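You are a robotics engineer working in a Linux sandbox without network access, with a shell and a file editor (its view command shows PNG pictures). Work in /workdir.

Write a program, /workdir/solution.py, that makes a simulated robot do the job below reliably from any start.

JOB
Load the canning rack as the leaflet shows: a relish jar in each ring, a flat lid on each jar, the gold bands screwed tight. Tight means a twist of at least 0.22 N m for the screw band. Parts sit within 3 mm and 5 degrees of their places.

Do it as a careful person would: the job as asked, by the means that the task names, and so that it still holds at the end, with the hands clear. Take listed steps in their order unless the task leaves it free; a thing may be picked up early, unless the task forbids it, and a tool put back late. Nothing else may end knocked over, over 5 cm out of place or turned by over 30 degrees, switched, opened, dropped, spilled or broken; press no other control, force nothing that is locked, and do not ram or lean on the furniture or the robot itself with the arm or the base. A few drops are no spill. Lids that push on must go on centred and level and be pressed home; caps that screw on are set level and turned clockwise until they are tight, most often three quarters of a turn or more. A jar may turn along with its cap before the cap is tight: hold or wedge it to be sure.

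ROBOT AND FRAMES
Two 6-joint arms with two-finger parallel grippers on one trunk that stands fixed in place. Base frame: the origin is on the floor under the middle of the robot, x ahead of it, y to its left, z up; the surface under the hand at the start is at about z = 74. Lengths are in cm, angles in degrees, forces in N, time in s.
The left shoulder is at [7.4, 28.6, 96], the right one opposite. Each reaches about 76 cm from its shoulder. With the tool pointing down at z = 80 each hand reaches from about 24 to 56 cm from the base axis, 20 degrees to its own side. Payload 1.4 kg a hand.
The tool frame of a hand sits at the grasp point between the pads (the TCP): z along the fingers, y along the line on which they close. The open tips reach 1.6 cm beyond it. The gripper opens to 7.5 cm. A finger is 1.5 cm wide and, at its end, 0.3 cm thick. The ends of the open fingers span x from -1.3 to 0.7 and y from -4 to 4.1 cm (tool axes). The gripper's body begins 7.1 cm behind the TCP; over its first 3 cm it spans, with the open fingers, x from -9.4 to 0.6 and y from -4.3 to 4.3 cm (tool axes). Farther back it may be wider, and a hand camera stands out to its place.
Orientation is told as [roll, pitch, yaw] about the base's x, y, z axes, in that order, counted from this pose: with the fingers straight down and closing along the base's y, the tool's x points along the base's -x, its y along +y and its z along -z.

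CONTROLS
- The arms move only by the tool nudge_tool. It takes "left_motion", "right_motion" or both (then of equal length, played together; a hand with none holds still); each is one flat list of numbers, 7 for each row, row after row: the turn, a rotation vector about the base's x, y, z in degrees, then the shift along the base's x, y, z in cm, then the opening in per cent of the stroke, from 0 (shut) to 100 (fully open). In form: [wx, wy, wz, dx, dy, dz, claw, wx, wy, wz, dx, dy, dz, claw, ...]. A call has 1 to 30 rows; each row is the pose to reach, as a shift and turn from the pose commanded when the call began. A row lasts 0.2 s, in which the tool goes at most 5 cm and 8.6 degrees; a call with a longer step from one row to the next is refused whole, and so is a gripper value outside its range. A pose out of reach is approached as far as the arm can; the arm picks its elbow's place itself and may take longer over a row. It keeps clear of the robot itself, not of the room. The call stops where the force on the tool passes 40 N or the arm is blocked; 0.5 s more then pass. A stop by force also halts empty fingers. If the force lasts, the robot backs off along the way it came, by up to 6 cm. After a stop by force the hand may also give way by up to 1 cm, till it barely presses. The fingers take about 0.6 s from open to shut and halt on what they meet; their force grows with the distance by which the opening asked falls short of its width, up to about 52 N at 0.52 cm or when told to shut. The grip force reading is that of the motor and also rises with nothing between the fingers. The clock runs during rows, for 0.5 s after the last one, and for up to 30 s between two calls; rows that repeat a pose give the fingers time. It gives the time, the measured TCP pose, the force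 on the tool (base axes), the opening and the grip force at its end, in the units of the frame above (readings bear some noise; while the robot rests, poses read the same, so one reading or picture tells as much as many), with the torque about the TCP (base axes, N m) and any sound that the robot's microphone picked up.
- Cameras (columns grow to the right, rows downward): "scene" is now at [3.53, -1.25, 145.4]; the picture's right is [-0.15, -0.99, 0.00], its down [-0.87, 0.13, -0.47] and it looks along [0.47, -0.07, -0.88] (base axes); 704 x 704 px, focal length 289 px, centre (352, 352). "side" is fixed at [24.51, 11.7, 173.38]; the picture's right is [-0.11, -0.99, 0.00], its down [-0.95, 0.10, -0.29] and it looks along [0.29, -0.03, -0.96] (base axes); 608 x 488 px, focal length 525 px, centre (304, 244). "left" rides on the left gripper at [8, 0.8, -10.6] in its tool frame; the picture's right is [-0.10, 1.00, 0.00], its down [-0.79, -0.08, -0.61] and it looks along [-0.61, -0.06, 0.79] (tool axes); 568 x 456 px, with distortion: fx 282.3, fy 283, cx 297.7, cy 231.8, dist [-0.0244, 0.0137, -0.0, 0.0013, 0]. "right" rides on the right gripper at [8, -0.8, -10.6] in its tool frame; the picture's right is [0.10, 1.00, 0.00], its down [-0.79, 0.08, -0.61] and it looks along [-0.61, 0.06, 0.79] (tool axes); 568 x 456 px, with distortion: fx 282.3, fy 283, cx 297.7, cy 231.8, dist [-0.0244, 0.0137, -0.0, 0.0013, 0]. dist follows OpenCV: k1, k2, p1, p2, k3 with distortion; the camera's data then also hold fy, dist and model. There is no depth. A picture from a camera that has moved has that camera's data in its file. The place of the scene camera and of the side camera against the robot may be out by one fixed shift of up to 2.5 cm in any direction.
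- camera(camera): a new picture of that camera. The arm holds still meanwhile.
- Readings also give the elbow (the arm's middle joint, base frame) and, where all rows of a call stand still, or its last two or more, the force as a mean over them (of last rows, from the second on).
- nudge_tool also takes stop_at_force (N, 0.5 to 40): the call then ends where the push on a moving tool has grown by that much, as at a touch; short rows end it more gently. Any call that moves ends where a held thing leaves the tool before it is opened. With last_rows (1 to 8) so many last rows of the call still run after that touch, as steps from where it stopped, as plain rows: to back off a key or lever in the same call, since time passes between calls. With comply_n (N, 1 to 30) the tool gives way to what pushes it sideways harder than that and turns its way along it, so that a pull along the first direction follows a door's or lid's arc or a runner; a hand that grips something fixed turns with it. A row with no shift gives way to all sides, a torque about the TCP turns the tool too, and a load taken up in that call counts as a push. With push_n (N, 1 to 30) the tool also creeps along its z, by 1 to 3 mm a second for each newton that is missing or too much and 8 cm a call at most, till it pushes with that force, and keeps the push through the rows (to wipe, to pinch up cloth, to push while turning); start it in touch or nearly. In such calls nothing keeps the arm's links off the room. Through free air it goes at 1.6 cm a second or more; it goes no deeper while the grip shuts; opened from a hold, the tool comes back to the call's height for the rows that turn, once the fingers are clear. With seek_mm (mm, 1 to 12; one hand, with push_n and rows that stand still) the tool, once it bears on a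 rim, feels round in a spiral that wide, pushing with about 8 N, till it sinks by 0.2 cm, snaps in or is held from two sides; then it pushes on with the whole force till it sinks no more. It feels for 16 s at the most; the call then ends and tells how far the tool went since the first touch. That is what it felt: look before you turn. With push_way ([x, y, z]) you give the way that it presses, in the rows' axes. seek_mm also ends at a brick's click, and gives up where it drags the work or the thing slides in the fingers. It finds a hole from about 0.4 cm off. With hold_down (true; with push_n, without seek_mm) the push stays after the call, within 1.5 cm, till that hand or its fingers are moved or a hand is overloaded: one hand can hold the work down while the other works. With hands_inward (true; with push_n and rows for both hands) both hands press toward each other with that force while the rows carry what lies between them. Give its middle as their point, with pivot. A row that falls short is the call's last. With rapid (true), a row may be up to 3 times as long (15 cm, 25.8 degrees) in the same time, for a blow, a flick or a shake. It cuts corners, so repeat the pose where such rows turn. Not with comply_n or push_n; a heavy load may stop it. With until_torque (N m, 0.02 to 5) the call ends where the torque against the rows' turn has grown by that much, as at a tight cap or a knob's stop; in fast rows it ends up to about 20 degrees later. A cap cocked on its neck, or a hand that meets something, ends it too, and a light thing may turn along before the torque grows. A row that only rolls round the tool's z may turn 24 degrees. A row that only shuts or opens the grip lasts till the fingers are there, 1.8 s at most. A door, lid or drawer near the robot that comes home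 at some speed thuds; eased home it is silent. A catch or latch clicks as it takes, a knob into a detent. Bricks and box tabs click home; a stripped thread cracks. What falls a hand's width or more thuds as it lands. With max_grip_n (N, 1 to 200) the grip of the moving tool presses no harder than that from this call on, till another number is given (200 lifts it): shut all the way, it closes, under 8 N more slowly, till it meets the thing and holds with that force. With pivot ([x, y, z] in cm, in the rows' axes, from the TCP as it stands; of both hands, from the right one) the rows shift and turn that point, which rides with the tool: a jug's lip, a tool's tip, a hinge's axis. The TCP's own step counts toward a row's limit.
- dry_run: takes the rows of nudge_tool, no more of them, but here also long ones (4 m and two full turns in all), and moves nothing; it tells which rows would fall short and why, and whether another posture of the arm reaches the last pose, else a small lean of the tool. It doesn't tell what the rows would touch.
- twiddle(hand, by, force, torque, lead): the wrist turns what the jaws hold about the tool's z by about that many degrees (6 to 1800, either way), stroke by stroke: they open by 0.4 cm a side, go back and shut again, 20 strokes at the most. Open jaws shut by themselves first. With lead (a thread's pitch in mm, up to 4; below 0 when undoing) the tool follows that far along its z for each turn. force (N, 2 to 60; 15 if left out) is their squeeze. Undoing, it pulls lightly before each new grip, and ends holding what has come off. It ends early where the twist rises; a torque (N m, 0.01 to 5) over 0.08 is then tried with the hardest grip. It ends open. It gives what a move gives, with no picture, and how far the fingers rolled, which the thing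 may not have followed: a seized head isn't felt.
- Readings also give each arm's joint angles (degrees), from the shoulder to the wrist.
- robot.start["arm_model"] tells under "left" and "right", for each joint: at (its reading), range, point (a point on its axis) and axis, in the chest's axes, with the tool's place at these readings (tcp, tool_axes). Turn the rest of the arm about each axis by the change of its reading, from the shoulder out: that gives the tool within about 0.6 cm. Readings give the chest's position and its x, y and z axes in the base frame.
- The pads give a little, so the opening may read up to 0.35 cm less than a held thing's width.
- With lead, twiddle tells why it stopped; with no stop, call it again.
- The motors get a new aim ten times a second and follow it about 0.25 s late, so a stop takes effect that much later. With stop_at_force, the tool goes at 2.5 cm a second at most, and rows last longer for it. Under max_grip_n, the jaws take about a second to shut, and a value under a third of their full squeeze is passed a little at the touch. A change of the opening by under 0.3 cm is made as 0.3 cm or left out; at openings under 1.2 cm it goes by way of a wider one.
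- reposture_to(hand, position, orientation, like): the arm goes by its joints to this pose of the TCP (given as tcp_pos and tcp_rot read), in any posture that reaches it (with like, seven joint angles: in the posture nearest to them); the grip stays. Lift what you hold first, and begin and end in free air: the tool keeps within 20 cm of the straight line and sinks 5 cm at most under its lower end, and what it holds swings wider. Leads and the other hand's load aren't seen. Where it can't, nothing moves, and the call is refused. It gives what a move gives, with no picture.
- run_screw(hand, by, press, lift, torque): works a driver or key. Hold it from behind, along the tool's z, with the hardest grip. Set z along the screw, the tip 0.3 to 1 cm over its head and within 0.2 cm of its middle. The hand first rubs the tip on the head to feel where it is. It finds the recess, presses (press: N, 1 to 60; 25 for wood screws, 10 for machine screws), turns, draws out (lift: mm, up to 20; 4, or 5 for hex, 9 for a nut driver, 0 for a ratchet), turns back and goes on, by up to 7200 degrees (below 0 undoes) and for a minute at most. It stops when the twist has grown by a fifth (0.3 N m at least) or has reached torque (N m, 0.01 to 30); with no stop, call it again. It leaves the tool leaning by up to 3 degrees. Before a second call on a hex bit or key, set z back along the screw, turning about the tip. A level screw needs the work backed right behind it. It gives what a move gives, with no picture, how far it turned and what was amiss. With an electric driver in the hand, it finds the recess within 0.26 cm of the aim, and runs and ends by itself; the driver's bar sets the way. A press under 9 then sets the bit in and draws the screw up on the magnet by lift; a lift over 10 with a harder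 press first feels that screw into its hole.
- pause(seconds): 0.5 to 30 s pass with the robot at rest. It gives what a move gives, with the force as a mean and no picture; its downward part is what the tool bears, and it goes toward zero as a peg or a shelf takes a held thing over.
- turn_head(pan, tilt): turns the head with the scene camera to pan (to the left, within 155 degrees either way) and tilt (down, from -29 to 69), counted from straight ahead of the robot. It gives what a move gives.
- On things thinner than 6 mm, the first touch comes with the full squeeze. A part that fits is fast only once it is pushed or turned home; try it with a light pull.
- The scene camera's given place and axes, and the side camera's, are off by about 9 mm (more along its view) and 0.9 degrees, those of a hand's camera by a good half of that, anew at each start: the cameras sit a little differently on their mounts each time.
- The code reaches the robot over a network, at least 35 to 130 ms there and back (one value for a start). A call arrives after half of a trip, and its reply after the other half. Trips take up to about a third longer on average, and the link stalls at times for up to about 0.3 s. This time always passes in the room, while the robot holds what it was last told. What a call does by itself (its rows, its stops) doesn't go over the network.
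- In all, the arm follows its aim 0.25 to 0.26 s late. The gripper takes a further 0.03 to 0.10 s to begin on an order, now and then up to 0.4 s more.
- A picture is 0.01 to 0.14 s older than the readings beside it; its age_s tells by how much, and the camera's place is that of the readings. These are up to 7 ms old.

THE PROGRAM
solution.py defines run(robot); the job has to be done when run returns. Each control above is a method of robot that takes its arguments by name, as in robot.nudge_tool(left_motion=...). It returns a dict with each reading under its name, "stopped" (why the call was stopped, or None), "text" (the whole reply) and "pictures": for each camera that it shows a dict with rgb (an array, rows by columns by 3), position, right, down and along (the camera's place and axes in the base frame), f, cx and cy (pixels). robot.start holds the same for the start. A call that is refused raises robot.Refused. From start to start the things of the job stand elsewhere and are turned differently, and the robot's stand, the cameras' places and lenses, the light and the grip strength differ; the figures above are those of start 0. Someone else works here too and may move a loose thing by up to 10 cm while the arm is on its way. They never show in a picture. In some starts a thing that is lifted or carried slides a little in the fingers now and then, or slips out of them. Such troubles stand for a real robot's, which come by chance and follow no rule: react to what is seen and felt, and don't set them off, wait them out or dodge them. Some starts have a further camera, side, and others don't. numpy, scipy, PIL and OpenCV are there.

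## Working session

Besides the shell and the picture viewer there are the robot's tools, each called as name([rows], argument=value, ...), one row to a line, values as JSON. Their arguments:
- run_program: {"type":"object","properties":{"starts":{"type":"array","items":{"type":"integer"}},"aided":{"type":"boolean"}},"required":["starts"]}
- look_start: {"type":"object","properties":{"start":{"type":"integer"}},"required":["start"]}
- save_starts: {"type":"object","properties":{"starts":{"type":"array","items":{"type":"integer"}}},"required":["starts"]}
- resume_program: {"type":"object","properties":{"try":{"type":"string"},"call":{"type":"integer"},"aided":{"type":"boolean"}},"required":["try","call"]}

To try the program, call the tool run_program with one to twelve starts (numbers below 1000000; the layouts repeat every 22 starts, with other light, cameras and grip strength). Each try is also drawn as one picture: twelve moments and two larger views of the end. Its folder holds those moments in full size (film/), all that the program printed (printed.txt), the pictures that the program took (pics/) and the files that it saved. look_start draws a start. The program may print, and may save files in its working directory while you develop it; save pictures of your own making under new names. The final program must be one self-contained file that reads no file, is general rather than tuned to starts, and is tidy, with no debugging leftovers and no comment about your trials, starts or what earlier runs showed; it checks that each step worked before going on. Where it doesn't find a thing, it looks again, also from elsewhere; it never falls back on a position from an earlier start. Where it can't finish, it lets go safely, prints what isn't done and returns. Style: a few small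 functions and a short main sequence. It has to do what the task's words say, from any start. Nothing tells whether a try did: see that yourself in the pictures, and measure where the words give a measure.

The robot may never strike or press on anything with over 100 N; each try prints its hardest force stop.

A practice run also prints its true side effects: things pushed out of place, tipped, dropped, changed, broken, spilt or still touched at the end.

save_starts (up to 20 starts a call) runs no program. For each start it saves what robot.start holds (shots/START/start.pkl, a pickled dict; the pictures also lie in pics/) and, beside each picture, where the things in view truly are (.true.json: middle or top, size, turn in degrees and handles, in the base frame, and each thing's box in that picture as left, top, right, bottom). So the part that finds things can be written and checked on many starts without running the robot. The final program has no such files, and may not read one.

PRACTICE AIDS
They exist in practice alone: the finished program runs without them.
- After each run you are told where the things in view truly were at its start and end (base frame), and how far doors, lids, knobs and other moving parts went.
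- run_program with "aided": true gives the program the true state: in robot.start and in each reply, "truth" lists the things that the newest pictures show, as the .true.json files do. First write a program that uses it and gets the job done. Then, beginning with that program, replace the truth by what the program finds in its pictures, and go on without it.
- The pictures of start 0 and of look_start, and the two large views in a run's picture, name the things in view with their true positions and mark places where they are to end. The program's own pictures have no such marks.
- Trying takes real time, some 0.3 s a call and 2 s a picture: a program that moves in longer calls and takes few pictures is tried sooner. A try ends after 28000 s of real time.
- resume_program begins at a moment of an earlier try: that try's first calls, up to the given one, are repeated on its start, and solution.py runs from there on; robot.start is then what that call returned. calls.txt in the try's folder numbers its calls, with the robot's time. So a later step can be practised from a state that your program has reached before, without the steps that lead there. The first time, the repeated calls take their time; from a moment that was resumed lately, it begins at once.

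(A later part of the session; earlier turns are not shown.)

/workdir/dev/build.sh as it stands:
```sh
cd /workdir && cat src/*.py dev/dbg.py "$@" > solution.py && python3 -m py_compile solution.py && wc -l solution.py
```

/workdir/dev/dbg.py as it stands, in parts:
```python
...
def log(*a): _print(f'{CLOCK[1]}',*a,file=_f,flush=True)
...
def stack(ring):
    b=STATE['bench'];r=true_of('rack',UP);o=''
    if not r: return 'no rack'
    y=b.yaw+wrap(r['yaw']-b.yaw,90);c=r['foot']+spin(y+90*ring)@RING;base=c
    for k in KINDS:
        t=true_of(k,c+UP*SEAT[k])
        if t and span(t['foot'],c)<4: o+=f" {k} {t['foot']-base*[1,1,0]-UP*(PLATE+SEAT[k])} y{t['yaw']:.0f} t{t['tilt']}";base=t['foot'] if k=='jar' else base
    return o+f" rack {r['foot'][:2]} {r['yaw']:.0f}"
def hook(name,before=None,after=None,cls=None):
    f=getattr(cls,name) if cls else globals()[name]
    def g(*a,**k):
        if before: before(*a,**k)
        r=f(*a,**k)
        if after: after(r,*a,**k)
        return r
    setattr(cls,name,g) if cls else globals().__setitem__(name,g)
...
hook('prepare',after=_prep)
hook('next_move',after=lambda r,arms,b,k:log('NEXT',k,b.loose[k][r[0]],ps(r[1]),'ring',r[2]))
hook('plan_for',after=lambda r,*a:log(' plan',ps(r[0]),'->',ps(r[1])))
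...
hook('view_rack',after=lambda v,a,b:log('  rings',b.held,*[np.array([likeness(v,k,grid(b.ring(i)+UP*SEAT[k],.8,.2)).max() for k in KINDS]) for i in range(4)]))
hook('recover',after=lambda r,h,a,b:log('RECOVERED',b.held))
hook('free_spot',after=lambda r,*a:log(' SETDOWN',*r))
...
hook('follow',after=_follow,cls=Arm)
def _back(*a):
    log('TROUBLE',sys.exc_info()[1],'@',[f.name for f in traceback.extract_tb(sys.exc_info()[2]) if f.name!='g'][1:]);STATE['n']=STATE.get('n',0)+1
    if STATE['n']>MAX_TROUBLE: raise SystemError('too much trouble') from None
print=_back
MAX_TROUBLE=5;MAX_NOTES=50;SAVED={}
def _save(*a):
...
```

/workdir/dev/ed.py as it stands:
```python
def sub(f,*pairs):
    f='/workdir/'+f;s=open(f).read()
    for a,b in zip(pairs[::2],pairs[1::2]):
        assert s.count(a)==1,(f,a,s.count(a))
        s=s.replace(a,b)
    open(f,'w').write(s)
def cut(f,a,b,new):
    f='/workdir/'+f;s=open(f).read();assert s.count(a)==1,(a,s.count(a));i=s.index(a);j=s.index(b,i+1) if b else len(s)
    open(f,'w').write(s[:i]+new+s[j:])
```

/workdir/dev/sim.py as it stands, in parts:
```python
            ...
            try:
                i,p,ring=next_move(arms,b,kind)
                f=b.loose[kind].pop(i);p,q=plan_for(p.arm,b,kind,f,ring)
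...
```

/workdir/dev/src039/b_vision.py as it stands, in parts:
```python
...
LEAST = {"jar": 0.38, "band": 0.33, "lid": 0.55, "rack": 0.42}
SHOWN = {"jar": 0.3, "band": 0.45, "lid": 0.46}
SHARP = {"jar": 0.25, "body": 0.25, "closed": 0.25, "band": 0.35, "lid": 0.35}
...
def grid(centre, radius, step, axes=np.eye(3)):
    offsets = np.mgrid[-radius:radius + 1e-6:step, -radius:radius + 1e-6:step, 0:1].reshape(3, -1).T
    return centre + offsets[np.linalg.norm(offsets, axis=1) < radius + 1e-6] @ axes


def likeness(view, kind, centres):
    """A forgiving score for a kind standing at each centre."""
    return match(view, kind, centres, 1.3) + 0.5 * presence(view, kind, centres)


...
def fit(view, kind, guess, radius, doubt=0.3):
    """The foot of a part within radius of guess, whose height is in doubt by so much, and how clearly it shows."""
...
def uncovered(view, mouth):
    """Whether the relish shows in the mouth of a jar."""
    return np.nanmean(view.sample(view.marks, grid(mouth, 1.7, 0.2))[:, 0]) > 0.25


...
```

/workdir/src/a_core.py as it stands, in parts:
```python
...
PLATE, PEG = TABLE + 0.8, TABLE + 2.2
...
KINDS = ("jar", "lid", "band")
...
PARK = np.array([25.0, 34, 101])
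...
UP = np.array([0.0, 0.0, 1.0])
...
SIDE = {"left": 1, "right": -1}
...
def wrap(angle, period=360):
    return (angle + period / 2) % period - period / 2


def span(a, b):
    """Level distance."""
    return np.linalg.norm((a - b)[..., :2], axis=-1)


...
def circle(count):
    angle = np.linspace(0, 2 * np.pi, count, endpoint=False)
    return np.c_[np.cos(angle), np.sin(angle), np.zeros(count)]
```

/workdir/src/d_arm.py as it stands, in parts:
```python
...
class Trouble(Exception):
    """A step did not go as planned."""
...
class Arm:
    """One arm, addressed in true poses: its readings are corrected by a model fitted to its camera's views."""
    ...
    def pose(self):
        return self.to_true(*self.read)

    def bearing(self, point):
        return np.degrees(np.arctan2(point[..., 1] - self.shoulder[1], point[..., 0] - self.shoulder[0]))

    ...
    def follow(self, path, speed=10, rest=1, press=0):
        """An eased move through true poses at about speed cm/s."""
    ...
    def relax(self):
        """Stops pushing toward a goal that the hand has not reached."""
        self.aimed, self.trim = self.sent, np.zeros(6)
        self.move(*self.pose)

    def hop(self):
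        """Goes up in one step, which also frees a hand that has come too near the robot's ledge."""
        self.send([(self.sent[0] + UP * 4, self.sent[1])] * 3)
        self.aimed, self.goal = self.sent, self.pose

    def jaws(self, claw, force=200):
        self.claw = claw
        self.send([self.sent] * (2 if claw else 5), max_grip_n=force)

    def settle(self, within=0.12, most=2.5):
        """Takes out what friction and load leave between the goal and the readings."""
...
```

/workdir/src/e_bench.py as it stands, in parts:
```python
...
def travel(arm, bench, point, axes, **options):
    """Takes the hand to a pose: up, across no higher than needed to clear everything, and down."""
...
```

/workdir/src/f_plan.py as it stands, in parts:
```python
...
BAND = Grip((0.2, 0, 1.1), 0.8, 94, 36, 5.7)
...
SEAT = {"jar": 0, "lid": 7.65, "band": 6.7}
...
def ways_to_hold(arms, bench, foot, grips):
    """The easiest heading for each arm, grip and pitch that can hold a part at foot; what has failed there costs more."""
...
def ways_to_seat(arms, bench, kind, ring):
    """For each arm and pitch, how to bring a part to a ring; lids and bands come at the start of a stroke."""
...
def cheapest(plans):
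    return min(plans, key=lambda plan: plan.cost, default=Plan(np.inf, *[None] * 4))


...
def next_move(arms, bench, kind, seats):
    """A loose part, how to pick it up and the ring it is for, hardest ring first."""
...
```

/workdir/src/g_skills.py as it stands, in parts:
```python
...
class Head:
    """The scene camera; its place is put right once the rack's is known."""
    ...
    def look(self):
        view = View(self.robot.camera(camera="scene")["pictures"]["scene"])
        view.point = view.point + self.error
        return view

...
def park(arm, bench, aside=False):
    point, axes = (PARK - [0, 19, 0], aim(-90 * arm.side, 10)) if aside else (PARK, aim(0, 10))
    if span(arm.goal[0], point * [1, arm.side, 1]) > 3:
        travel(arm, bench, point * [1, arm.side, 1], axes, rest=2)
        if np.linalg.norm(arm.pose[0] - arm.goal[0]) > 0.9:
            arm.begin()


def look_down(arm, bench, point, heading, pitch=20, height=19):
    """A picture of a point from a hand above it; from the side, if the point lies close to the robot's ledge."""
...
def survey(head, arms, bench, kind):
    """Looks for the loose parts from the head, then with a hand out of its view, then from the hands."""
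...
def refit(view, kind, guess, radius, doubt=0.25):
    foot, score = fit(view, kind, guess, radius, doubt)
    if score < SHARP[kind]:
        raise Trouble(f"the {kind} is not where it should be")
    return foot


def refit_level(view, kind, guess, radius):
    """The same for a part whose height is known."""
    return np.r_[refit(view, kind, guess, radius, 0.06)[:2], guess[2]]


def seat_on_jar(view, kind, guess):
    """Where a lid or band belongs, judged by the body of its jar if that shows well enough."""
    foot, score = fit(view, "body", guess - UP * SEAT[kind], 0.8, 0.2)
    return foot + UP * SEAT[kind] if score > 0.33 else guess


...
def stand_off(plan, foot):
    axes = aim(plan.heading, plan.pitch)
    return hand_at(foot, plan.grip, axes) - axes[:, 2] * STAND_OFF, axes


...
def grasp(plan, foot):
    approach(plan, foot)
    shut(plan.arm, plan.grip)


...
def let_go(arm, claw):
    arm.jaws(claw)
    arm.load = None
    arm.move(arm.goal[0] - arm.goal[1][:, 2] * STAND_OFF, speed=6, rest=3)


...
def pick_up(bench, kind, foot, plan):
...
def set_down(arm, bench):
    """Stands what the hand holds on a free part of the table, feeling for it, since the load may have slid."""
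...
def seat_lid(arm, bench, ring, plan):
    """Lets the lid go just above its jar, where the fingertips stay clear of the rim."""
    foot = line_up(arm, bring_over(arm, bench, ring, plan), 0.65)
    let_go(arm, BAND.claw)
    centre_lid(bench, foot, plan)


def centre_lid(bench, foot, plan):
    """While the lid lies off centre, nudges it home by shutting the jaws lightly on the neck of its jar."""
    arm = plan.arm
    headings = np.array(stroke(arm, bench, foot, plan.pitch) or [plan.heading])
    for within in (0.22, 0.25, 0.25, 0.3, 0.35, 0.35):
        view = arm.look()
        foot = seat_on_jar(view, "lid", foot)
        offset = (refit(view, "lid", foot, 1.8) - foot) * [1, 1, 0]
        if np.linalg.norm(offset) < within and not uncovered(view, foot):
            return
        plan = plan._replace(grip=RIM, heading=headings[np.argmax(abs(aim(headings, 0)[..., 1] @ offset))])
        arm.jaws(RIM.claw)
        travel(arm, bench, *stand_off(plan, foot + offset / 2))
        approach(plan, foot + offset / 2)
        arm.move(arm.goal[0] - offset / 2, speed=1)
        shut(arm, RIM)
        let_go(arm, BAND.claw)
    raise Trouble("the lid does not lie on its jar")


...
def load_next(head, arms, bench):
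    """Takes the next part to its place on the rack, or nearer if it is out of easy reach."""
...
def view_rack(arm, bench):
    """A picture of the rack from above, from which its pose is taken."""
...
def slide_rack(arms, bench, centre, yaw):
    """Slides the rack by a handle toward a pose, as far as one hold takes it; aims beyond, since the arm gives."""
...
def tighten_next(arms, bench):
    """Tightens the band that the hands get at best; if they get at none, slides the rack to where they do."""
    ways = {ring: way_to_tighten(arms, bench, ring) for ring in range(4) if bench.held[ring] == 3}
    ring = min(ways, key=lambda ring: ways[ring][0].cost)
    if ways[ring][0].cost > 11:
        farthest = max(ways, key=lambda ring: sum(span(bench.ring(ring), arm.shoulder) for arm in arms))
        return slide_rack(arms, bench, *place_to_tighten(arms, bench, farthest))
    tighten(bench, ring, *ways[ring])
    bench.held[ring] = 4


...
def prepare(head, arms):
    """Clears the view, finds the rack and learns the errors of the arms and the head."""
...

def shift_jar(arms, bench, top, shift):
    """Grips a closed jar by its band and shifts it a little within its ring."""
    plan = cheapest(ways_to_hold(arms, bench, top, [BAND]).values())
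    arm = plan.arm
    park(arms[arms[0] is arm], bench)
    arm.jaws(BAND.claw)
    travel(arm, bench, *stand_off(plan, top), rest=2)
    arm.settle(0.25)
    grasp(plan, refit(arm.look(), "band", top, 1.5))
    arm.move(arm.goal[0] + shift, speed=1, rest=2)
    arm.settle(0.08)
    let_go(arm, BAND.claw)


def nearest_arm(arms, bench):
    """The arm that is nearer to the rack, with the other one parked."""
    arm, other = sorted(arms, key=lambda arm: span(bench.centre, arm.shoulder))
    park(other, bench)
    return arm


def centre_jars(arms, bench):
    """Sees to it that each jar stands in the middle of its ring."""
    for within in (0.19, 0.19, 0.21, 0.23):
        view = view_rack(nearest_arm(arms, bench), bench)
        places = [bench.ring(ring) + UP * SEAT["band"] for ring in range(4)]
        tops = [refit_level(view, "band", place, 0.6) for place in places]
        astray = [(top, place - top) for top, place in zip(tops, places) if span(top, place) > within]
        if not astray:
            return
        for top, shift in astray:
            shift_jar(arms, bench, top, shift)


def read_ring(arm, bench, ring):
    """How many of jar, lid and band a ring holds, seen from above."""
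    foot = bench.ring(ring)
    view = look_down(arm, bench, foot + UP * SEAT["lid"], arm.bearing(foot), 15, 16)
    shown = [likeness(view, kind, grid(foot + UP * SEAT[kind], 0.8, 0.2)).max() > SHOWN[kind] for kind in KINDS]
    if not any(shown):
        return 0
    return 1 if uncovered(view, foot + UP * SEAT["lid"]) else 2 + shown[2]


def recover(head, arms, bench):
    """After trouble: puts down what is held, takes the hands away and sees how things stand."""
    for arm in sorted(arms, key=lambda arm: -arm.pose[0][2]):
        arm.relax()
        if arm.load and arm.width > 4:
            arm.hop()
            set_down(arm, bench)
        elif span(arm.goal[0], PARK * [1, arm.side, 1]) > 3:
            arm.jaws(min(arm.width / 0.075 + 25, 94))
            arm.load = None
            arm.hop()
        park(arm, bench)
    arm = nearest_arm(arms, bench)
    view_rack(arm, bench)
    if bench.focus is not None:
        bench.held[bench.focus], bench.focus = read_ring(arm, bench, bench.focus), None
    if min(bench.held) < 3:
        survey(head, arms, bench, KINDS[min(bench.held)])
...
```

```bash
cd /workdir/dev; python3 - <<'E'
from ed import *
sub('src/b_vision.py','SHOWN = {"jar": 0.3, "band": 0.45, "lid": 0.46}','SHOWN = {"jar": 0.3, "band": 0.62, "lid": 0.5}')
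sub('src/g_skills.py','''    for within in (0.22, 0.25, 0.25, 0.3, 0.35, 0.35):
        view = arm.look()
        foot = seat_on_jar(view, "lid", foot)
        offset = (refit(view, "lid", foot, 1.8) - foot) * [1, 1, 0]
''','''    for within in (0.2, 0.2, 0.22, 0.25, 0.3, 0.35):
        view = arm.look()
        foot = seat_on_jar(view, "lid", foot)
        offset = refit_level(view, "lid", foot, 2) - foot
''','return np.r_[refit(view, kind, guess, radius, 0.06)[:2], guess[2]]','return np.r_[refit(view, kind, guess, radius, 0.04)[:2], guess[2]]',
'''    let_go(arm, BAND.claw)
    refit(arm.look(), "band", foot, 0.8)
''','''    let_go(arm, BAND.claw)
    view = arm.look()
    if refit(view, "band", foot + UP * 0.4, 0.8, 0.5)[2] > seat_on_jar(view, "band", foot)[2] + 0.7:
        raise Trouble("the band has not gone down")
''','''    bench.held[ring] = 4
''','''    bench.held[ring], bench.slides = 4, 0
''')
cut('src/g_skills.py','def shift_jar(','def nearest_arm(','''def take_up(arms, bench, plans):
    """The easiest of some plans, with its jaws open and the other hand out of the way."""
    plan = cheapest(plans.values())
    if not plan.arm:
        raise Trouble("no hand can get at the jar")
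    park(arms[arms[0] is plan.arm], bench)
    plan.arm.jaws(plan.grip.claw)
    return plan


def shift_jar(arms, bench, top, shift):
    """Grips a closed jar by its band and shifts it a little, in a shrinking spiral so that friction leaves no bias."""
    plan = take_up(arms, bench, ways_to_hold(arms, bench, top, [BAND]))
    arm = plan.arm
    travel(arm, bench, *stand_off(plan, top), rest=2)
    arm.settle(0.25)
    grasp(plan, refit(arm.look(), "band", top, 1.5))
    point, axes = arm.goal
    spiral = np.tile(circle(8), (3, 1)) * np.linspace(0.45, 0, 24)[:, None]
    arm.follow([(point + shift + step, axes) for step in spiral], speed=1.2, rest=2)
    arm.settle(0.08)
    let_go(arm, BAND.claw)


''')
s=open('/workdir/src/g_skills.py').read()
s=s[:s.index('def centre_jars(')]+'''def centre_jars(arms, bench):
    """Sees to it that each jar stands in the middle of its ring; what one shift misses by is added to the next."""
    extras = {}
    for within in (0.19, 0.19, 0.2, 0.22, 0.24):
        view = view_rack(nearest_arm(arms, bench), bench)
        places = {ring: bench.ring(ring) + UP * SEAT["band"] for ring in range(4)}
        misses = {ring: place - refit_level(view, "band", place, 0.6) for ring, place in places.items()}
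        astray = [ring for ring in misses if np.linalg.norm(misses[ring]) > within]
        if not astray:
            return
        for ring in astray:
            extras[ring] = extras[ring] + 0.7 * misses[ring] if ring in extras else 0
            shift_jar(arms, bench, places[ring] - misses[ring], misses[ring] + extras[ring])
    print("a jar may stand against its ring")


def read_ring(arm, bench, ring):
    """How many of jar, lid and band a ring holds, seen from above, and where the band lies if there is one."""
    foot = bench.ring(ring)
    view = look_down(arm, bench, foot + UP * SEAT["lid"], arm.bearing(foot), 15, 16)
    bands = np.vstack([grid(foot + UP * (SEAT["band"] + lift), 1, 0.2) for lift in (0, 0.6, 1.2)])
    places = grid(foot, 0.8, 0.2), grid(foot + UP * SEAT["lid"], 2, 0.2), bands
    scores = [likeness(view, kind, centres) for kind, centres in zip(KINDS, places)]
    jar, lid, band = (score.max() > SHOWN[kind] for kind, score in zip(KINDS, scores))
    if band:
        return 3, fit(view, "band", bands[np.argmax(scores[2])], 0.5, 0.5)[0]
    return int(jar) + int(jar and (lid or not uncovered(view, foot + UP * SEAT["lid"]))), None


def mend_ring(arms, bench, ring):
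    """Sees what a ring holds, takes off a band that only rests on top, and centres a bare lid."""
    bench.held[ring], band = read_ring(nearest_arm(arms, bench), bench, ring)
    if bench.held[ring] == 3 and band[2] > PLATE + SEAT["band"] + 0.85:
        plan = take_up(arms, bench, ways_to_hold(arms, bench, band, [BAND]))
        pick_up(bench, "band", band, plan)
        set_down(plan.arm, bench)
        bench.held[ring], _ = read_ring(nearest_arm(arms, bench), bench, ring)
    if bench.held[ring] == 2:
        plan, lid = take_up(arms, bench, ways_to_seat(arms, bench, "lid", ring)), bench.ring(ring) + UP * SEAT["lid"]
        travel(plan.arm, bench, *stand_off(plan, lid), rest=3)
        centre_lid(bench, lid, plan)


def clear_hands(arms, bench):
    """Puts down what is held and takes the hands away."""
    for arm in sorted(arms, key=lambda arm: -arm.pose[0][2]):
        arm.relax()
        if arm.load and arm.width > 4:
            arm.hop()
            set_down(arm, bench)
        elif span(arm.goal[0], PARK * [1, arm.side, 1]) > 3:
            arm.jaws(min(arm.width / 0.075 + 25, 94))
            arm.load = None
            arm.hop()
        park(arm, bench)


def recover(head, arms, bench):
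    """After trouble: frees the hands and sees how things stand."""
    clear_hands(arms, bench)
    view_rack(nearest_arm(arms, bench), bench)
    if bench.focus is not None:
        mend_ring(arms, bench, bench.focus)
        bench.focus = None
    if min(bench.held) < 3:
        survey(head, arms, bench, KINDS[min(bench.held)])


def work(head, arms, bench):
    """Does what is left of the job."""
    for _ in range(40):
        centre, yaw = bench.home
        if min(bench.held) < 3:
            load_next(head, arms, bench)
        elif min(bench.held) < 4:
            tighten_next(arms, bench)
        elif bench.slides < 4 and (span(centre, bench.centre) > 3.5 or abs(wrap(yaw - bench.yaw)) > 20):
            slide_rack(arms, bench, centre, yaw)
        else:
            centre_jars(arms, bench)
            return clear_hands(arms, bench)
    raise Trouble("the work makes no headway")


def run(robot):
    head, arms, bench = Head(robot), [Arm(robot, name) for name in SIDE], None
    for _ in range(20):
        try:
            if bench:
                recover(head, arms, bench)
            bench = bench or prepare(head, arms)
            return work(head, arms, bench)
        except (Trouble, robot.Refused) as trouble:
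            print(trouble)
'''
open('/workdir/src/g_skills.py','w').write(s)
sub('dev/dbg.py',"hook('next_move',after=lambda r,arms,b,k:","hook('next_move',after=lambda r,arms,b,k,s:","hook('recover',","hook('read_ring',after=lambda r,a,b,ring:log('READ',ring,r,stack(ring)))\nhook('recover',","def _back(*a):\n","def _back(*a):\n    if not sys.exc_info()[0]: return log('SAID',*a)\n","MAX_TROUBLE=5","MAX_TROUBLE=7")
sub('dev/sim.py',"next_move(arms,b,kind)","next_move(arms,b,kind,{r:ways_to_seat(arms,b,kind,r) for r in range(4) if b.held[r]==min(b.held)})")
E
cd ..; python3 dev/lint.py; cd dev; (HANG=500 timeout 560 python3 mock.py 0 1 2 4 5 6 7 8 9 10 > /tmp/m1.txt 2>&1 &  HANG=500 timeout 560 python3 mock.py 11 13 14 15 16 17 18 19 20 21 > /tmp/m2.txt 2>&1; wait); cat /tmp/m1.txt /tmp/m2.txt | cut -c1-330
```

```text
unused ['run']
Arm unused []
Bench unused []
View unused []
Head unused []
long [539, 907]
0 OK [4, 4, 4, 4] [3, 3, 3, 3] 973s 418 calls cpu 39 home 1 relay | slider20(11,15) | slidel20(2,15) | slider20(10,-30) {}
1 OK [4, 4, 4, 4] [3, 3, 3, 3] 842s 356 calls cpu 29 home 0  {}
2 OK [4, 4, 4, 4] [3, 3, 3, 3] 878s 386 calls cpu 28 home 0  {}
4 OK [4, 4, 4, 4] [3, 3, 3, 3] 849s 362 calls cpu 31 home 0  {}
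5 OK [4, 4, 4, 4] [3, 3, 3, 3] 994s 424 calls cpu 30 home 1 relay | slider20(7,45) | relay | slider20(8,-45) {}
6 OK [4, 4, 4, 4] [3, 3, 3, 3] 986s 421 calls cpu 28 home 1 relay x2 | slidel20(4,0) | slidel20(6,0) {}
7 OK [4, 4, 4, 4] [3, 3, 3, 3] 1056s 423 calls cpu 48 home 1 slidel0(3,-118) | slidel20(1,-120) | slidel20(1,165) | slidel20(0,-75) | slidel0(0,94) | slidel20(0,75) | slidel20(3,-21) {}
8 OK [4, 4, 4, 4] [3, 3, 3, 3] 1008s 448 calls cpu 31 home 1 relay | slidel20(3,-15) | slidel20(4,-15) | slidel20(5,30) {}
9 OK [4, 4, 4, 4] [3, 3, 3, 3] 842s 353 calls cpu 30 home 0  {}
10 OK [4, 4, 4, 4] [3, 3, 3, 3] 988s 427 calls cpu 30 home 1 relay x2 | slidel20(6,-30) | slidel20(7,30) {}
11 OK [4, 4, 4, 4] [3, 3, 3, 3] 996s 428 calls cpu 41 home 1 relay | slidel20(4,15) | relay | slidel20(5,-15) {'x': np.float64(-1.1)}
13 OK [4, 4, 4, 4] [3, 3, 3, 3] 865s 368 calls cpu 30 home 0  {}
14 OK [4, 4, 4, 4] [3, 3, 3, 3] 984s 431 calls cpu 32 home 1 slidel20(5,0) x2 | slidel20(10,-0) {}
15 OK [4, 4, 4, 4] [3, 3, 3, 3] 991s 423 calls cpu 36 home 0 relay x2 | slider20(2,-15) | slider20(1,-15) | slider20(1,30) {}
16 OK [4, 4, 4, 4] [3, 3, 3, 3] 989s 430 calls cpu 29 home 1 relay x2 | slidel20(10,0) | slidel20(11,0) {}
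17 OK [4, 4, 4, 4] [3, 3, 3, 3] 1032s 451 calls cpu 29 home 0 relay x2 | slidel20(1,-15) | slidel20(0,-15) | slidel20(0,30) {}
18 OK [4, 4, 4, 4] [3, 3, 3, 3] 991s 442 calls cpu 37 home 1 relay | slidel20(11,0) | slidel20(12,0) {}
19 OK [4, 4, 4, 4] [3, 3, 3, 3] 970s 415 calls cpu 33 home 0 relay | slider20(1,15) | slidel20(0,15) | slider20(0,-30) {}
20 OK [4, 4, 4, 4] [3, 3, 3, 3] 1035s 440 calls cpu 42 home 1 relay | slidel20(8,-45) | relay | slidel0(1,-38) | slidel20(0,-30) | slidel0(6,60) | slidel20(5,53) {'x': np.float64(-12.0)}
21 OK [4, 4, 4, 4] [3, 3, 3, 3] 961s 394 calls cpu 35 home 1 relay | slidel20(3,-45) | slider20(5,-15) | slidel20(8,60) {}
```

```bash
cd /workdir; sh dev/build.sh
```

```text
1647 solution.py
```

run_program(starts=[50,56,58,59,63,64,65,44], aided=true)

```text
start 50: the program ran to its end; ended at 796 s after 359 calls; force stops 0; side effects: cn lid2 on the floor; picture: runs/042_start50/film.png
truly, at the start (base frame, cm): canning rack middle [47.6, -1.7, 76.6], turned -121.0 degrees; relish jar middle [60.5, 25.1, 77.9], turned -138.0 degrees; flat lid middle [24.7, -10.3, 76.4], turned -137.0 degrees; relish jar middle [69.2, -7.7, 77.9], turned 34.0 degrees; flat lid middle [18.5, -16.2, 76.4], turned -137.0 degrees; relish jar middle [61.2, 13.2, 77.9], turned -50.0 degrees; flat lid middle [30.5, -16.4, 76.4], turned -137.0 degrees; relish jar middle [75.1, 9.0, 77.9], turned 69.0 degrees; flat lid middle [24.2, -22.3, 76.4], turned -137.0 degrees; screw band middle [42.7, -25.7, 74.7], turned -125.0 degrees; screw band middle [28.2, -31.2, 74.7], turned -142.0 degrees; screw band middle [61.3, -15.7, 74.7], turned -48.0 degrees; screw band middle [43.4, -45.6, 74.7], turned -112.0 degrees; peg board middle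 [24.5, -16.3, 75.1], turned -137.0 degrees; white pizza box lid flap middle [18.1, -35.0, 74.1], turned to 0.0 degrees (shut 90.0, open 0.0); white pizza box lid middle [10.6, -42.5, 74.1], turned to 0.0 degrees (shut 90.0, open 0.0)
truly, at the end (base frame, cm): canning rack middle [47.6, -1.7, 76.6], turned -121.0 degrees; relish jar middle [49.5, -8.4, 78.7], turned 145.0 degrees; flat lid middle [49.5, -8.4, 82.6], turned -137.0 degrees; relish jar middle [46.0, 5.1, 78.7], turned 35.0 degrees; flat lid middle [26.8, 8.2, 0.2], turned -72.0 degrees; relish jar middle [54.3, -0.2, 78.7], turned -65.0 degrees; flat lid middle [54.2, -0.2, 82.6], turned -66.0 degrees; relish jar middle [41.1, -3.6, 78.7], turned 48.0 degrees; flat lid middle [41.1, -3.6, 82.6], turned -143.0 degrees; screw band middle [42.7, -25.7, 74.7], turned -125.0 degrees; screw band middle [28.2, -31.2, 74.7], turned -142.0 degrees; screw band middle [61.3, -15.7, 74.7], turned -48.0 degrees; screw band middle [43.4, -45.6, 74.7], turned -112.0 degrees; white pizza box lid flap middle [18.1, -35.0, 74.1], turned to 0.0 degrees (shut 90.0, open 0.0); white pizza box lid middle [10.6, -42.5, 74.1], turned to 0.0 degrees (shut 90.0, open 0.0); white pizza box right lid wing middle [17.9, -49.4, 74.1], turned to 0.0 degrees (shut 90.0, open 0.0)
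truly, parts that move: white pizza box lid flap turns from 90 (shut) to 0 (open) degrees: 0 at the start, 0 to 0 on the way, 0 at the end; white pizza box lid turns from 90 (shut) to 0 (open) degrees: 0 at the start, 0 to 0 on the way, 0 at the end; white pizza box right lid wing turns from 90 (shut) to 0 (open) degrees: 0 at the start, 0 to 0 on the way, 0 at the end

start 56: the program ran to its end; ended at 1311 s after 655 calls; force stops 0; side effects: none; picture: runs/042_start56/film.png
truly, at the start (base frame, cm): canning rack middle [44.3, 4.9, 76.6], turned 58.0 degrees; relish jar middle [61.5, 34.8, 77.9], turned 116.0 degrees; flat lid middle [25.9, -3.5, 76.4], turned -135.0 degrees; relish jar middle [53.8, 30.8, 77.9], turned -46.0 degrees; flat lid middle [19.8, -9.6, 76.4], turned -135.0 degrees; relish jar middle [58.9, 21.1, 77.9], turned -83.0 degrees; flat lid middle [31.8, -9.5, 76.4], turned -135.0 degrees; relish jar middle [80.3, 13.3, 77.9], turned -71.0 degrees; flat lid middle [25.7, -15.6, 76.4], turned -135.0 degrees; screw band middle [39.4, -16.6, 74.7], turned -137.0 degrees; screw band middle [30.6, -27.5, 74.7], turned -80.0 degrees; screw band middle [52.2, -21.6, 74.7], turned -44.0 degrees; screw band middle [56.3, -32.7, 74.7], turned -115.0 degrees; peg board middle [25.8, -9.6, 75.1], turned -135.0 degrees; white pizza box lid flap middle [18.1, -27.9, 74.1], turned to 0.0 degrees (shut 90.0, open 0.0); white pizza box lid middle [10.6, -35.4, 74.1], turned to 0.0 degrees (shut 90.0, open 0.0)
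truly, at the end (base frame, cm): canning rack middle [44.0, 4.3, 76.6], turned 68.0 degrees; relish jar middle [41.3, 10.3, 78.7], turned -164.0 degrees; flat lid middle [46.6, -2.1, 82.6], turned 2.0 degrees; relish jar middle [50.1, 7.0, 78.7], turned 21.0 degrees; flat lid middle [37.7, 1.6, 82.6], turned 116.0 degrees; relish jar middle [46.6, -2.0, 78.7], turned 60.0 degrees; flat lid middle [50.1, 6.9, 82.6], turned 35.0 degrees; relish jar middle [37.7, 1.6, 78.7], turned 101.0 degrees; flat lid middle [41.3, 10.3, 82.6], turned 162.0 degrees; screw band middle [50.1, 7.0, 82.2], turned -49.0 degrees; screw band middle [37.7, 1.6, 82.2], turned 78.0 degrees; screw band middle [46.6, -2.0, 82.2], turned 83.0 degrees; screw band middle [41.3, 10.3, 82.2], turned 15.0 degrees; white pizza box lid flap middle [18.1, -27.9, 74.1], turned to 0.0 degrees (shut 90.0, open 0.0); white pizza box right lid wing middle [17.9, -42.3, 74.1], turned to 0.0 degrees (shut 90.0, open 0.0); white pizza box lid middle [10.6, -35.4, 74.1], turned to 0.0 degrees (shut 90.0, open 0.0)
truly, parts that move: white pizza box lid flap turns from 90 (shut) to 0 (open) degrees: 0 at the start, 0 to 0 on the way, 0 at the end; white pizza box lid turns from 90 (shut) to 0 (open) degrees: 0 at the start, 0 to 0 on the way, 0 at the end; white pizza box right lid wing turns from 90 (shut) to 0 (open) degrees: 0 at the start, 0 to 0 on the way, 0 at the end; white pizza box left lid wing turns from 90 (shut) to 0 (open) degrees: 0 at the start, 0 to 0 on the way, 0 at the end

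start 58: the program ran to its end; ended at 1076 s after 527 calls; force stops 0; side effects: none; picture: runs/042_start58/film.png
truly, at the start (base frame, cm): canning rack middle [53.3, 5.5, 76.6], turned -90.0 degrees; relish jar middle [32.0, 10.2, 77.9], turned 21.0 degrees; flat lid middle [28.7, -17.4, 76.4], turned -80.0 degrees; relish jar middle [36.6, 34.3, 77.9], turned 100.0 degrees; flat lid middle [30.2, -25.8, 76.4], turned -80.0 degrees; relish jar middle [50.9, 35.7, 77.9], turned -11.0 degrees; flat lid middle [37.0, -15.9, 76.4], turned -80.0 degrees; relish jar middle [54.3, 23.6, 77.9], turned 87.0 degrees; flat lid middle [38.5, -24.4, 76.4], turned -80.0 degrees; screw band middle [47.8, -11.3, 74.7], turned -97.0 degrees; screw band middle [34.9, -4.5, 74.7], turned 26.0 degrees; screw band middle [59.4, -30.3, 74.7], turned -46.0 degrees; screw band middle [49.3, -23.3, 74.7], turned -12.0 degrees; peg board middle [33.6, -20.9, 75.1], turned -80.0 degrees; white pizza box lid flap middle [42.5, -36.9, 74.1], turned to 0.0 degrees (shut 90.0, open 0.0); white pizza box left lid wing middle [32.4, -47.2, 74.1], turned to 0.0 degrees (shut 90.0, open 0.0)
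truly, at the end (base frame, cm): canning rack middle [46.4, 10.0, 76.6], turned -102.0 degrees; relish jar middle [40.7, 6.4, 78.7], turned -1.0 degrees; flat lid middle [52.3, 13.6, 82.6], turned 103.0 degrees; relish jar middle [42.9, 16.0, 78.7], turned 56.0 degrees; flat lid middle [42.9, 16.0, 82.6], turned -43.0 degrees; relish jar middle [50.1, 4.2, 78.7], turned 65.0 degrees; flat lid middle [50.1, 4.2, 82.6], turned 93.0 degrees; relish jar middle [52.3, 13.6, 78.7], turned 172.0 degrees; flat lid middle [37.4, 12.5, 75.0], turned 21.0 degrees; screw band middle [52.3, 13.6, 82.2], turned 12.0 degrees; screw band middle [50.1, 4.2, 82.2], turned 121.0 degrees; screw band middle [59.4, -30.3, 74.7], turned -46.0 degrees; screw band middle [28.8, 15.0, 74.7], turned 41.0 degrees; peg board middle [33.6, -20.9, 75.1], turned -80.0 degrees; white pizza box left lid wing middle [32.4, -47.2, 74.1], turned to 0.0 degrees (shut 90.0, open 0.0); white pizza box lid flap middle [42.5, -36.9, 74.1], turned to 0.0 degrees (shut 90.0, open 0.0)
truly, parts that move: white pizza box lid flap turns from 90 (shut) to 0 (open) degrees: 0 at the start, 0 to 0 on the way, 0 at the end; white pizza box left lid wing turns from 90 (shut) to 0 (open) degrees: 0 at the start, 0 to 0 on the way, 0 at the end; white pizza box lid turns from 90 (shut) to 0 (open) degrees: 0 at the start, 0 to 0 on the way, 0 at the end; white pizza box right lid wing turns from 90 (shut) to 0 (open) degrees: 0 at the start, 0 to 0 on the way, 0 at the end

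start 59: the program ran to its end; ended at 1530 s after 786 calls; force stops 0; side effects: none; picture: runs/042_start59/film.png
truly, at the start (base frame, cm): canning rack middle [44.5, -5.8, 76.6], turned 135.0 degrees; relish jar middle [48.8, 15.0, 77.9], turned -169.0 degrees; flat lid middle [28.5, -15.7, 76.4], turned -139.0 degrees; relish jar middle [63.0, 9.3, 77.9], turned -37.0 degrees; flat lid middle [22.1, -21.4, 76.4], turned -139.0 degrees; relish jar middle [71.3, -5.4, 77.9], turned -28.0 degrees; flat lid middle [34.1, -22.0, 76.4], turned -139.0 degrees; relish jar middle [73.5, 15.6, 77.9], turned 18.0 degrees; flat lid middle [27.6, -27.7, 76.4], turned -139.0 degrees; screw band middle [40.3, -29.7, 74.7], turned 32.0 degrees; screw band middle [35.3, -37.5, 74.7], turned 152.0 degrees; screw band middle [50.9, -26.8, 74.7], turned -45.0 degrees; screw band middle [46.8, -38.9, 74.7], turned 131.0 degrees; peg board middle [28.1, -21.7, 75.1], turned -139.0 degrees; white pizza box lid flap middle [18.1, -35.0, 74.1], turned to 0.0 degrees (shut 90.0, open 0.0); white pizza box right lid wing middle [17.9, -49.4, 74.1], turned to 0.0 degrees (shut 90.0, open 0.0)
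truly, at the end (base frame, cm): canning rack middle [44.7, -5.3, 76.6], turned 135.0 degrees; relish jar middle [51.4, -5.3, 78.7], turned -8.0 degrees; flat lid middle [44.7, 1.6, 82.6], turned 63.0 degrees; relish jar middle [44.7, 1.5, 78.7], turned 81.0 degrees; flat lid middle [37.7, -5.2, 82.6], turned 45.0 degrees; relish jar middle [44.7, -12.2, 78.7], turned 83.0 degrees; flat lid middle [51.4, -5.3, 82.6], turned 94.0 degrees; relish jar middle [37.7, -5.2, 78.7], turned 83.0 degrees; flat lid middle [44.6, -12.3, 82.6], turned -3.0 degrees; screw band middle [44.7, 1.5, 82.2], turned 162.0 degrees; screw band middle [51.4, -5.3, 82.2], turned -28.0 degrees; screw band middle [37.7, -5.2, 82.2], turned 32.0 degrees; screw band middle [44.7, -12.2, 82.2], turned -32.0 degrees; white pizza box lid flap middle [18.1, -35.0, 74.1], turned to 0.0 degrees (shut 90.0, open 0.0); peg board middle [28.1, -21.7, 75.1], turned -139.0 degrees; white pizza box lid middle [10.6, -42.5, 74.1], turned to 0.0 degrees (shut 90.0, open 0.0)
truly, parts that move: white pizza box lid flap turns from 90 (shut) to 0 (open) degrees: 0 at the start, 0 to 0 on the way, 0 at the end; white pizza box right lid wing turns from 90 (shut) to 0 (open) degrees: 0 at the start, 0 to 0 on the way, 0 at the end; white pizza box lid turns from 90 (shut) to 0 (open) degrees: 0 at the start, 0 to 0 on the way, 0 at the end; white pizza box left lid wing turns from 90 (shut) to 0 (open) degrees: 0 at the start, 0 to 0 on the way, 0 at the end

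start 63: the program ran to its end; ended at 738 s after 337 calls; force stops 0; side effects: cn lid2 on the floor; picture: runs/042_start63/film.png
truly, at the start (base frame, cm): canning rack middle [48.1, -5.4, 76.6], turned -136.0 degrees; relish jar middle [71.5, 14.8, 77.9], turned -1.0 degrees; flat lid middle [27.8, -12.1, 76.4], turned -148.0 degrees; relish jar middle [61.5, 22.4, 77.9], turned 25.0 degrees; flat lid middle [20.4, -16.6, 76.4], turned -148.0 degrees; relish jar middle [63.5, 3.8, 77.9], turned -120.0 degrees; flat lid middle [32.2, -19.2, 76.4], turned -148.0 degrees; relish jar middle [50.1, 15.9, 77.9], turned 136.0 degrees; flat lid middle [24.9, -23.8, 76.4], turned -148.0 degrees; screw band middle [40.1, 9.8, 74.7], turned 65.0 degrees; screw band middle [48.2, -43.7, 74.7], turned -30.0 degrees; screw band middle [40.8, -25.8, 74.7], turned 1.0 degrees; screw band middle [38.8, -39.2, 74.7], turned 26.0 degrees; peg board middle [26.3, -17.9, 75.1], turned -148.0 degrees; white pizza box lid flap middle [18.1, -35.0, 74.1], turned to 0.0 degrees (shut 90.0, open 0.0); white pizza box lid middle [10.6, -42.5, 74.1], turned to 0.0 degrees (shut 90.0, open 0.0)
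truly, at the end (base frame, cm): canning rack middle [47.6, -6.2, 76.6], turned -139.0 degrees; relish jar middle [40.9, -5.8, 78.7], turned -59.0 degrees; flat lid middle [54.1, -6.7, 82.6], turned -174.0 degrees; relish jar middle [54.1, -6.7, 78.7], turned 1.0 degrees; flat lid middle [27.6, 8.2, 0.2], turned -108.0 degrees; relish jar middle [47.2, -13.1, 78.7], turned -134.0 degrees; flat lid middle [48.0, 0.4, 82.6], turned -27.0 degrees; relish jar middle [48.1, 0.3, 78.7], turned 117.0 degrees; flat lid middle [47.2, -13.0, 82.6], turned -178.0 degrees; screw band middle [40.1, 9.8, 74.7], turned 65.0 degrees; screw band middle [48.2, -43.7, 74.7], turned -30.0 degrees; screw band middle [40.8, -25.8, 74.7], turned 1.0 degrees; screw band middle [38.8, -39.2, 74.7], turned 26.0 degrees; white pizza box lid flap middle [18.1, -35.0, 74.1], turned to 0.0 degrees (shut 90.0, open 0.0); peg board middle [26.3, -17.9, 75.1], turned -148.0 degrees; white pizza box lid middle [10.6, -42.5, 74.1], turned to 0.0 degrees (shut 90.0, open 0.0)
truly, parts that move: white pizza box lid flap turns from 90 (shut) to 0 (open) degrees: 0 at the start, 0 to 0 on the way, 0 at the end; white pizza box lid turns from 90 (shut) to 0 (open) degrees: 0 at the start, 0 to 0 on the way, 0 at the end; white pizza box right lid wing turns from 90 (shut) to 0 (open) degrees: 0 at the start, 0 to 0 on the way, 0 at the end

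start 64: the program ran to its end; ended at 1409 s after 722 calls; force stops 0; side effects: none; picture: runs/042_start64/film.png
truly, at the start (base frame, cm): canning rack middle [55.5, 8.1, 76.6], turned -135.0 degrees; relish jar middle [44.8, 19.9, 77.9], turned -127.0 degrees; flat lid middle [29.7, 2.0, 76.4], turned -113.0 degrees; relish jar middle [75.2, 15.7, 77.9], turned -52.0 degrees; flat lid middle [26.3, -5.9, 76.4], turned -113.0 degrees; relish jar middle [66.8, 27.6, 77.9], turned 75.0 degrees; flat lid middle [37.4, -1.3, 76.4], turned -113.0 degrees; relish jar middle [53.6, 30.1, 77.9], turned 58.0 degrees; flat lid middle [34.0, -9.2, 76.4], turned -113.0 degrees; screw band middle [68.8, -3.4, 74.7], turned 138.0 degrees; screw band middle [44.5, -33.6, 74.7], turned 39.0 degrees; screw band middle [52.7, -15.3, 74.7], turned -138.0 degrees; screw band middle [40.5, -18.2, 74.7], turned -42.0 degrees; peg board middle [31.8, -3.6, 75.1], turned -113.0 degrees; white pizza box lid flap middle [25.1, -20.8, 74.1], turned to 0.0 degrees (shut 90.0, open 0.0); white pizza box lid middle [17.6, -28.3, 74.1], turned to 0.0 degrees (shut 90.0, open 0.0)
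truly, at the end (base frame, cm): canning rack middle [55.7, 7.2, 76.6], turned -135.0 degrees; relish jar middle [55.8, 0.2, 78.7], turned 39.0 degrees; flat lid middle [55.7, 14.1, 82.6], turned 81.0 degrees; relish jar middle [48.8, 7.1, 78.7], turned 67.0 degrees; flat lid middle [48.8, 7.1, 82.6], turned -172.0 degrees; relish jar middle [55.7, 14.0, 78.7], turned 144.0 degrees; flat lid middle [55.9, 0.2, 82.6], turned -163.0 degrees; relish jar middle [62.6, 6.9, 78.7], turned 154.0 degrees; flat lid middle [62.7, 6.9, 82.6], turned 121.0 degrees; screw band middle [48.8, 7.1, 82.2], turned -51.0 degrees; screw band middle [55.8, 0.2, 82.2], turned -106.0 degrees; screw band middle [55.7, 14.0, 82.2], turned -12.0 degrees; screw band middle [62.6, 6.9, 82.2], turned 94.0 degrees; white pizza box right lid wing middle [25.0, -35.2, 74.1], turned to 0.0 degrees (shut 90.0, open 0.0); white pizza box lid middle [17.6, -28.3, 74.1], turned to 0.0 degrees (shut 90.0, open 0.0); white pizza box right back ear middle [17.6, -44.0, 74.1], turned to 0.0 degrees (shut 90.0, open 0.0)
truly, parts that move: white pizza box lid flap turns from 90 (shut) to 0 (open) degrees: 0 at the start, 0 to 0 on the way, 0 at the end; white pizza box lid turns from 90 (shut) to 0 (open) degrees: 0 at the start, 0 to 0 on the way, 0 at the end; white pizza box right lid wing turns from 90 (shut) to 0 (open) degrees: 0 at the start, 0 to 0 on the way, 0 at the end; white pizza box right back ear turns from 90 (shut) to 0 (open) degrees: 0 at the start, 0 to 0 on the way, 0 at the end; white pizza box left lid wing turns from 90 (shut) to 0 (open) degrees: 0 at the start, 0 to 0 on the way, 0 at the end

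start 65: the program ran to its end; ended at 1494 s after 732 calls; force stops 0; side effects: none; picture: runs/042_start65/film.png
truly, at the start (base frame, cm): canning rack middle [30.9, 18.3, 76.6], turned -9.0 degrees; relish jar middle [26.6, 48.9, 77.9], turned 133.0 degrees; flat lid middle [23.8, -1.1, 76.4], turned -87.0 degrees; relish jar middle [49.3, 52.7, 77.9], turned 11.0 degrees; flat lid middle [24.3, -9.7, 76.4], turned -87.0 degrees; relish jar middle [50.0, 41.9, 77.9], turned -26.0 degrees; flat lid middle [32.2, -0.6, 76.4], turned -87.0 degrees; relish jar middle [38.1, 53.8, 77.9], turned 62.0 degrees; flat lid middle [32.7, -9.2, 76.4], turned -87.0 degrees; screw band middle [50.3, 9.6, 74.7], turned -179.0 degrees; screw band middle [46.8, -2.1, 74.7], turned -65.0 degrees; screw band middle [46.0, -11.0, 74.7], turned 88.0 degrees; screw band middle [66.0, -2.7, 74.7], turned 15.0 degrees; white pizza box left back ear middle [26.5, -43.6, 74.1], turned to 0.0 degrees (shut 90.0, open 0.0); white pizza box left lid wing middle [27.4, -32.2, 74.1], turned to 0.0 degrees (shut 90.0, open 0.0); white pizza box back wall middle [37.5, -43.6, 74.1], turned to -0.0 degrees (shut 90.0, open 0.0)
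truly, at the end (base frame, cm): canning rack middle [29.6, 19.0, 76.6], turned -8.0 degrees; relish jar middle [34.9, 23.1, 78.7], turned 86.0 degrees; flat lid middle [33.6, 13.7, 82.6], turned 138.0 degrees; relish jar middle [25.4, 24.5, 78.7], turned -61.0 degrees; flat lid middle [24.1, 15.1, 82.6], turned -174.0 degrees; relish jar middle [33.6, 13.7, 78.7], turned 22.0 degrees; flat lid middle [34.9, 23.1, 82.6], turned 69.0 degrees; relish jar middle [24.1, 15.0, 78.7], turned -9.0 degrees; flat lid middle [25.5, 24.5, 82.6], turned 139.0 degrees; screw band middle [25.4, 24.5, 82.2], turned -36.0 degrees; screw band middle [34.9, 23.1, 82.2], turned -19.0 degrees; screw band middle [24.1, 15.0, 82.2], turned -140.0 degrees; screw band middle [33.6, 13.7, 82.2], turned 140.0 degrees; white pizza box left lid wing middle [27.4, -32.2, 74.1], turned to 0.0 degrees (shut 90.0, open 0.0); white pizza box left back ear middle [26.5, -43.6, 74.1], turned to 0.0 degrees (shut 90.0, open 0.0); white pizza box lid middle [37.5, -32.5, 74.1], turned to 0.0 degrees (shut 90.0, open 0.0)
truly, parts that move: white pizza box left back ear turns from 90 (shut) to 0 (open) degrees: 0 at the start, 0 to 0 on the way, 0 at the end; white pizza box left lid wing turns from 90 (shut) to 0 (open) degrees: 0 at the start, 0 to 0 on the way, 0 at the end; white pizza box back wall turns from 90 (shut) to 0 (open) degrees: -0 at the start, -0 to -0 on the way, -0 at the end; white pizza box lid turns from 90 (shut) to 0 (open) degrees: 0 at the start, 0 to 0 on the way, 0 at the end; white pizza box lid flap turns from 90 (shut) to 0 (open) degrees: 0 at the start, 0 to 0 on the way, 0 at the end; white pizza box right lid wing turns from 90 (shut) to 0 (open) degrees: 0 at the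 start, 0 to 0 on the way, 0 at the end

start 44: the program ran to its end; ended at 1732 s after 855 calls; force stops 0; side effects: cn band4 is still touched; picture: runs/042_start44/film.png
truly, at the start (base frame, cm): canning rack middle [57.5, 0.4, 76.6], turned -138.0 degrees; relish jar middle [54.5, 22.4, 77.9], turned 130.0 degrees; flat lid middle [29.4, -5.8, 76.4], turned -131.0 degrees; relish jar middle [65.8, 25.9, 77.9], turned 83.0 degrees; flat lid middle [23.8, -12.3, 76.4], turned -131.0 degrees; relish jar middle [38.2, 7.5, 77.9], turned -98.0 degrees; flat lid middle [35.7, -11.3, 76.4], turned -131.0 degrees; relish jar middle [76.9, 13.0, 77.9], turned -154.0 degrees; flat lid middle [30.1, -17.8, 76.4], turned -131.0 degrees; screw band middle [48.0, -18.1, 74.7], turned 134.0 degrees; screw band middle [33.1, -27.4, 74.7], turned -138.0 degrees; screw band middle [55.4, -31.4, 74.7], turned -160.0 degrees; screw band middle [41.8, -33.6, 74.7], turned 142.0 degrees; peg board middle [29.7, -11.8, 75.1], turned -131.0 degrees; white pizza box lid flap middle [21.6, -31.4, 74.1], turned to 0.0 degrees (shut 90.0, open 0.0); white pizza box lid middle [14.1, -38.9, 74.1], turned to 0.0 degrees (shut 90.0, open 0.0)
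truly, at the end (base frame, cm): canning rack middle [46.6, 1.5, 76.6], turned -151.0 degrees; relish jar middle [48.5, 8.0, 78.7], turned -76.0 degrees; flat lid middle [41.1, -8.5, 74.8], turned -74.0 degrees; relish jar middle [44.9, -4.9, 78.7], turned 84.0 degrees; flat lid middle [40.4, 3.4, 82.6], turned -5.0 degrees; relish jar middle [53.0, -0.2, 78.7], turned -4.0 degrees; flat lid middle [48.5, 8.0, 82.6], turned 134.0 degrees; relish jar middle [40.3, 3.4, 78.7], turned 172.0 degrees; flat lid middle [53.1, -0.2, 82.6], turned 85.0 degrees; screw band middle [48.5, 8.0, 82.2], turned -135.0 degrees; screw band middle [53.0, -0.2, 82.2], turned -70.0 degrees; screw band middle [50.6, -6.4, 76.9], turned 47.0 degrees; screw band middle [40.5, 2.8, 83.5], turned 60.0 degrees; peg board middle [29.5, -12.1, 75.1], turned -132.0 degrees; white pizza box lid flap middle [21.6, -31.4, 74.1], turned to 0.0 degrees (shut 90.0, open 0.0); canning leaflet middle [80.7, -16.4, 87.3], turned -136.0 degrees
truly, parts that move: white pizza box lid flap turns from 90 (shut) to 0 (open) degrees: 0 at the start, 0 to 0 on the way, 0 at the end; white pizza box lid turns from 90 (shut) to 0 (open) degrees: 0 at the start, 0 to 0 on the way, 0 at the end; white pizza box right lid wing turns from 90 (shut) to 0 (open) degrees: 0 at the start, 0 to 0 on the way, 0 at the end; white pizza box left lid wing turns from 90 (shut) to 0 (open) degrees: 0 at the start, 0 to 0 on the way, 0 at the end
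```

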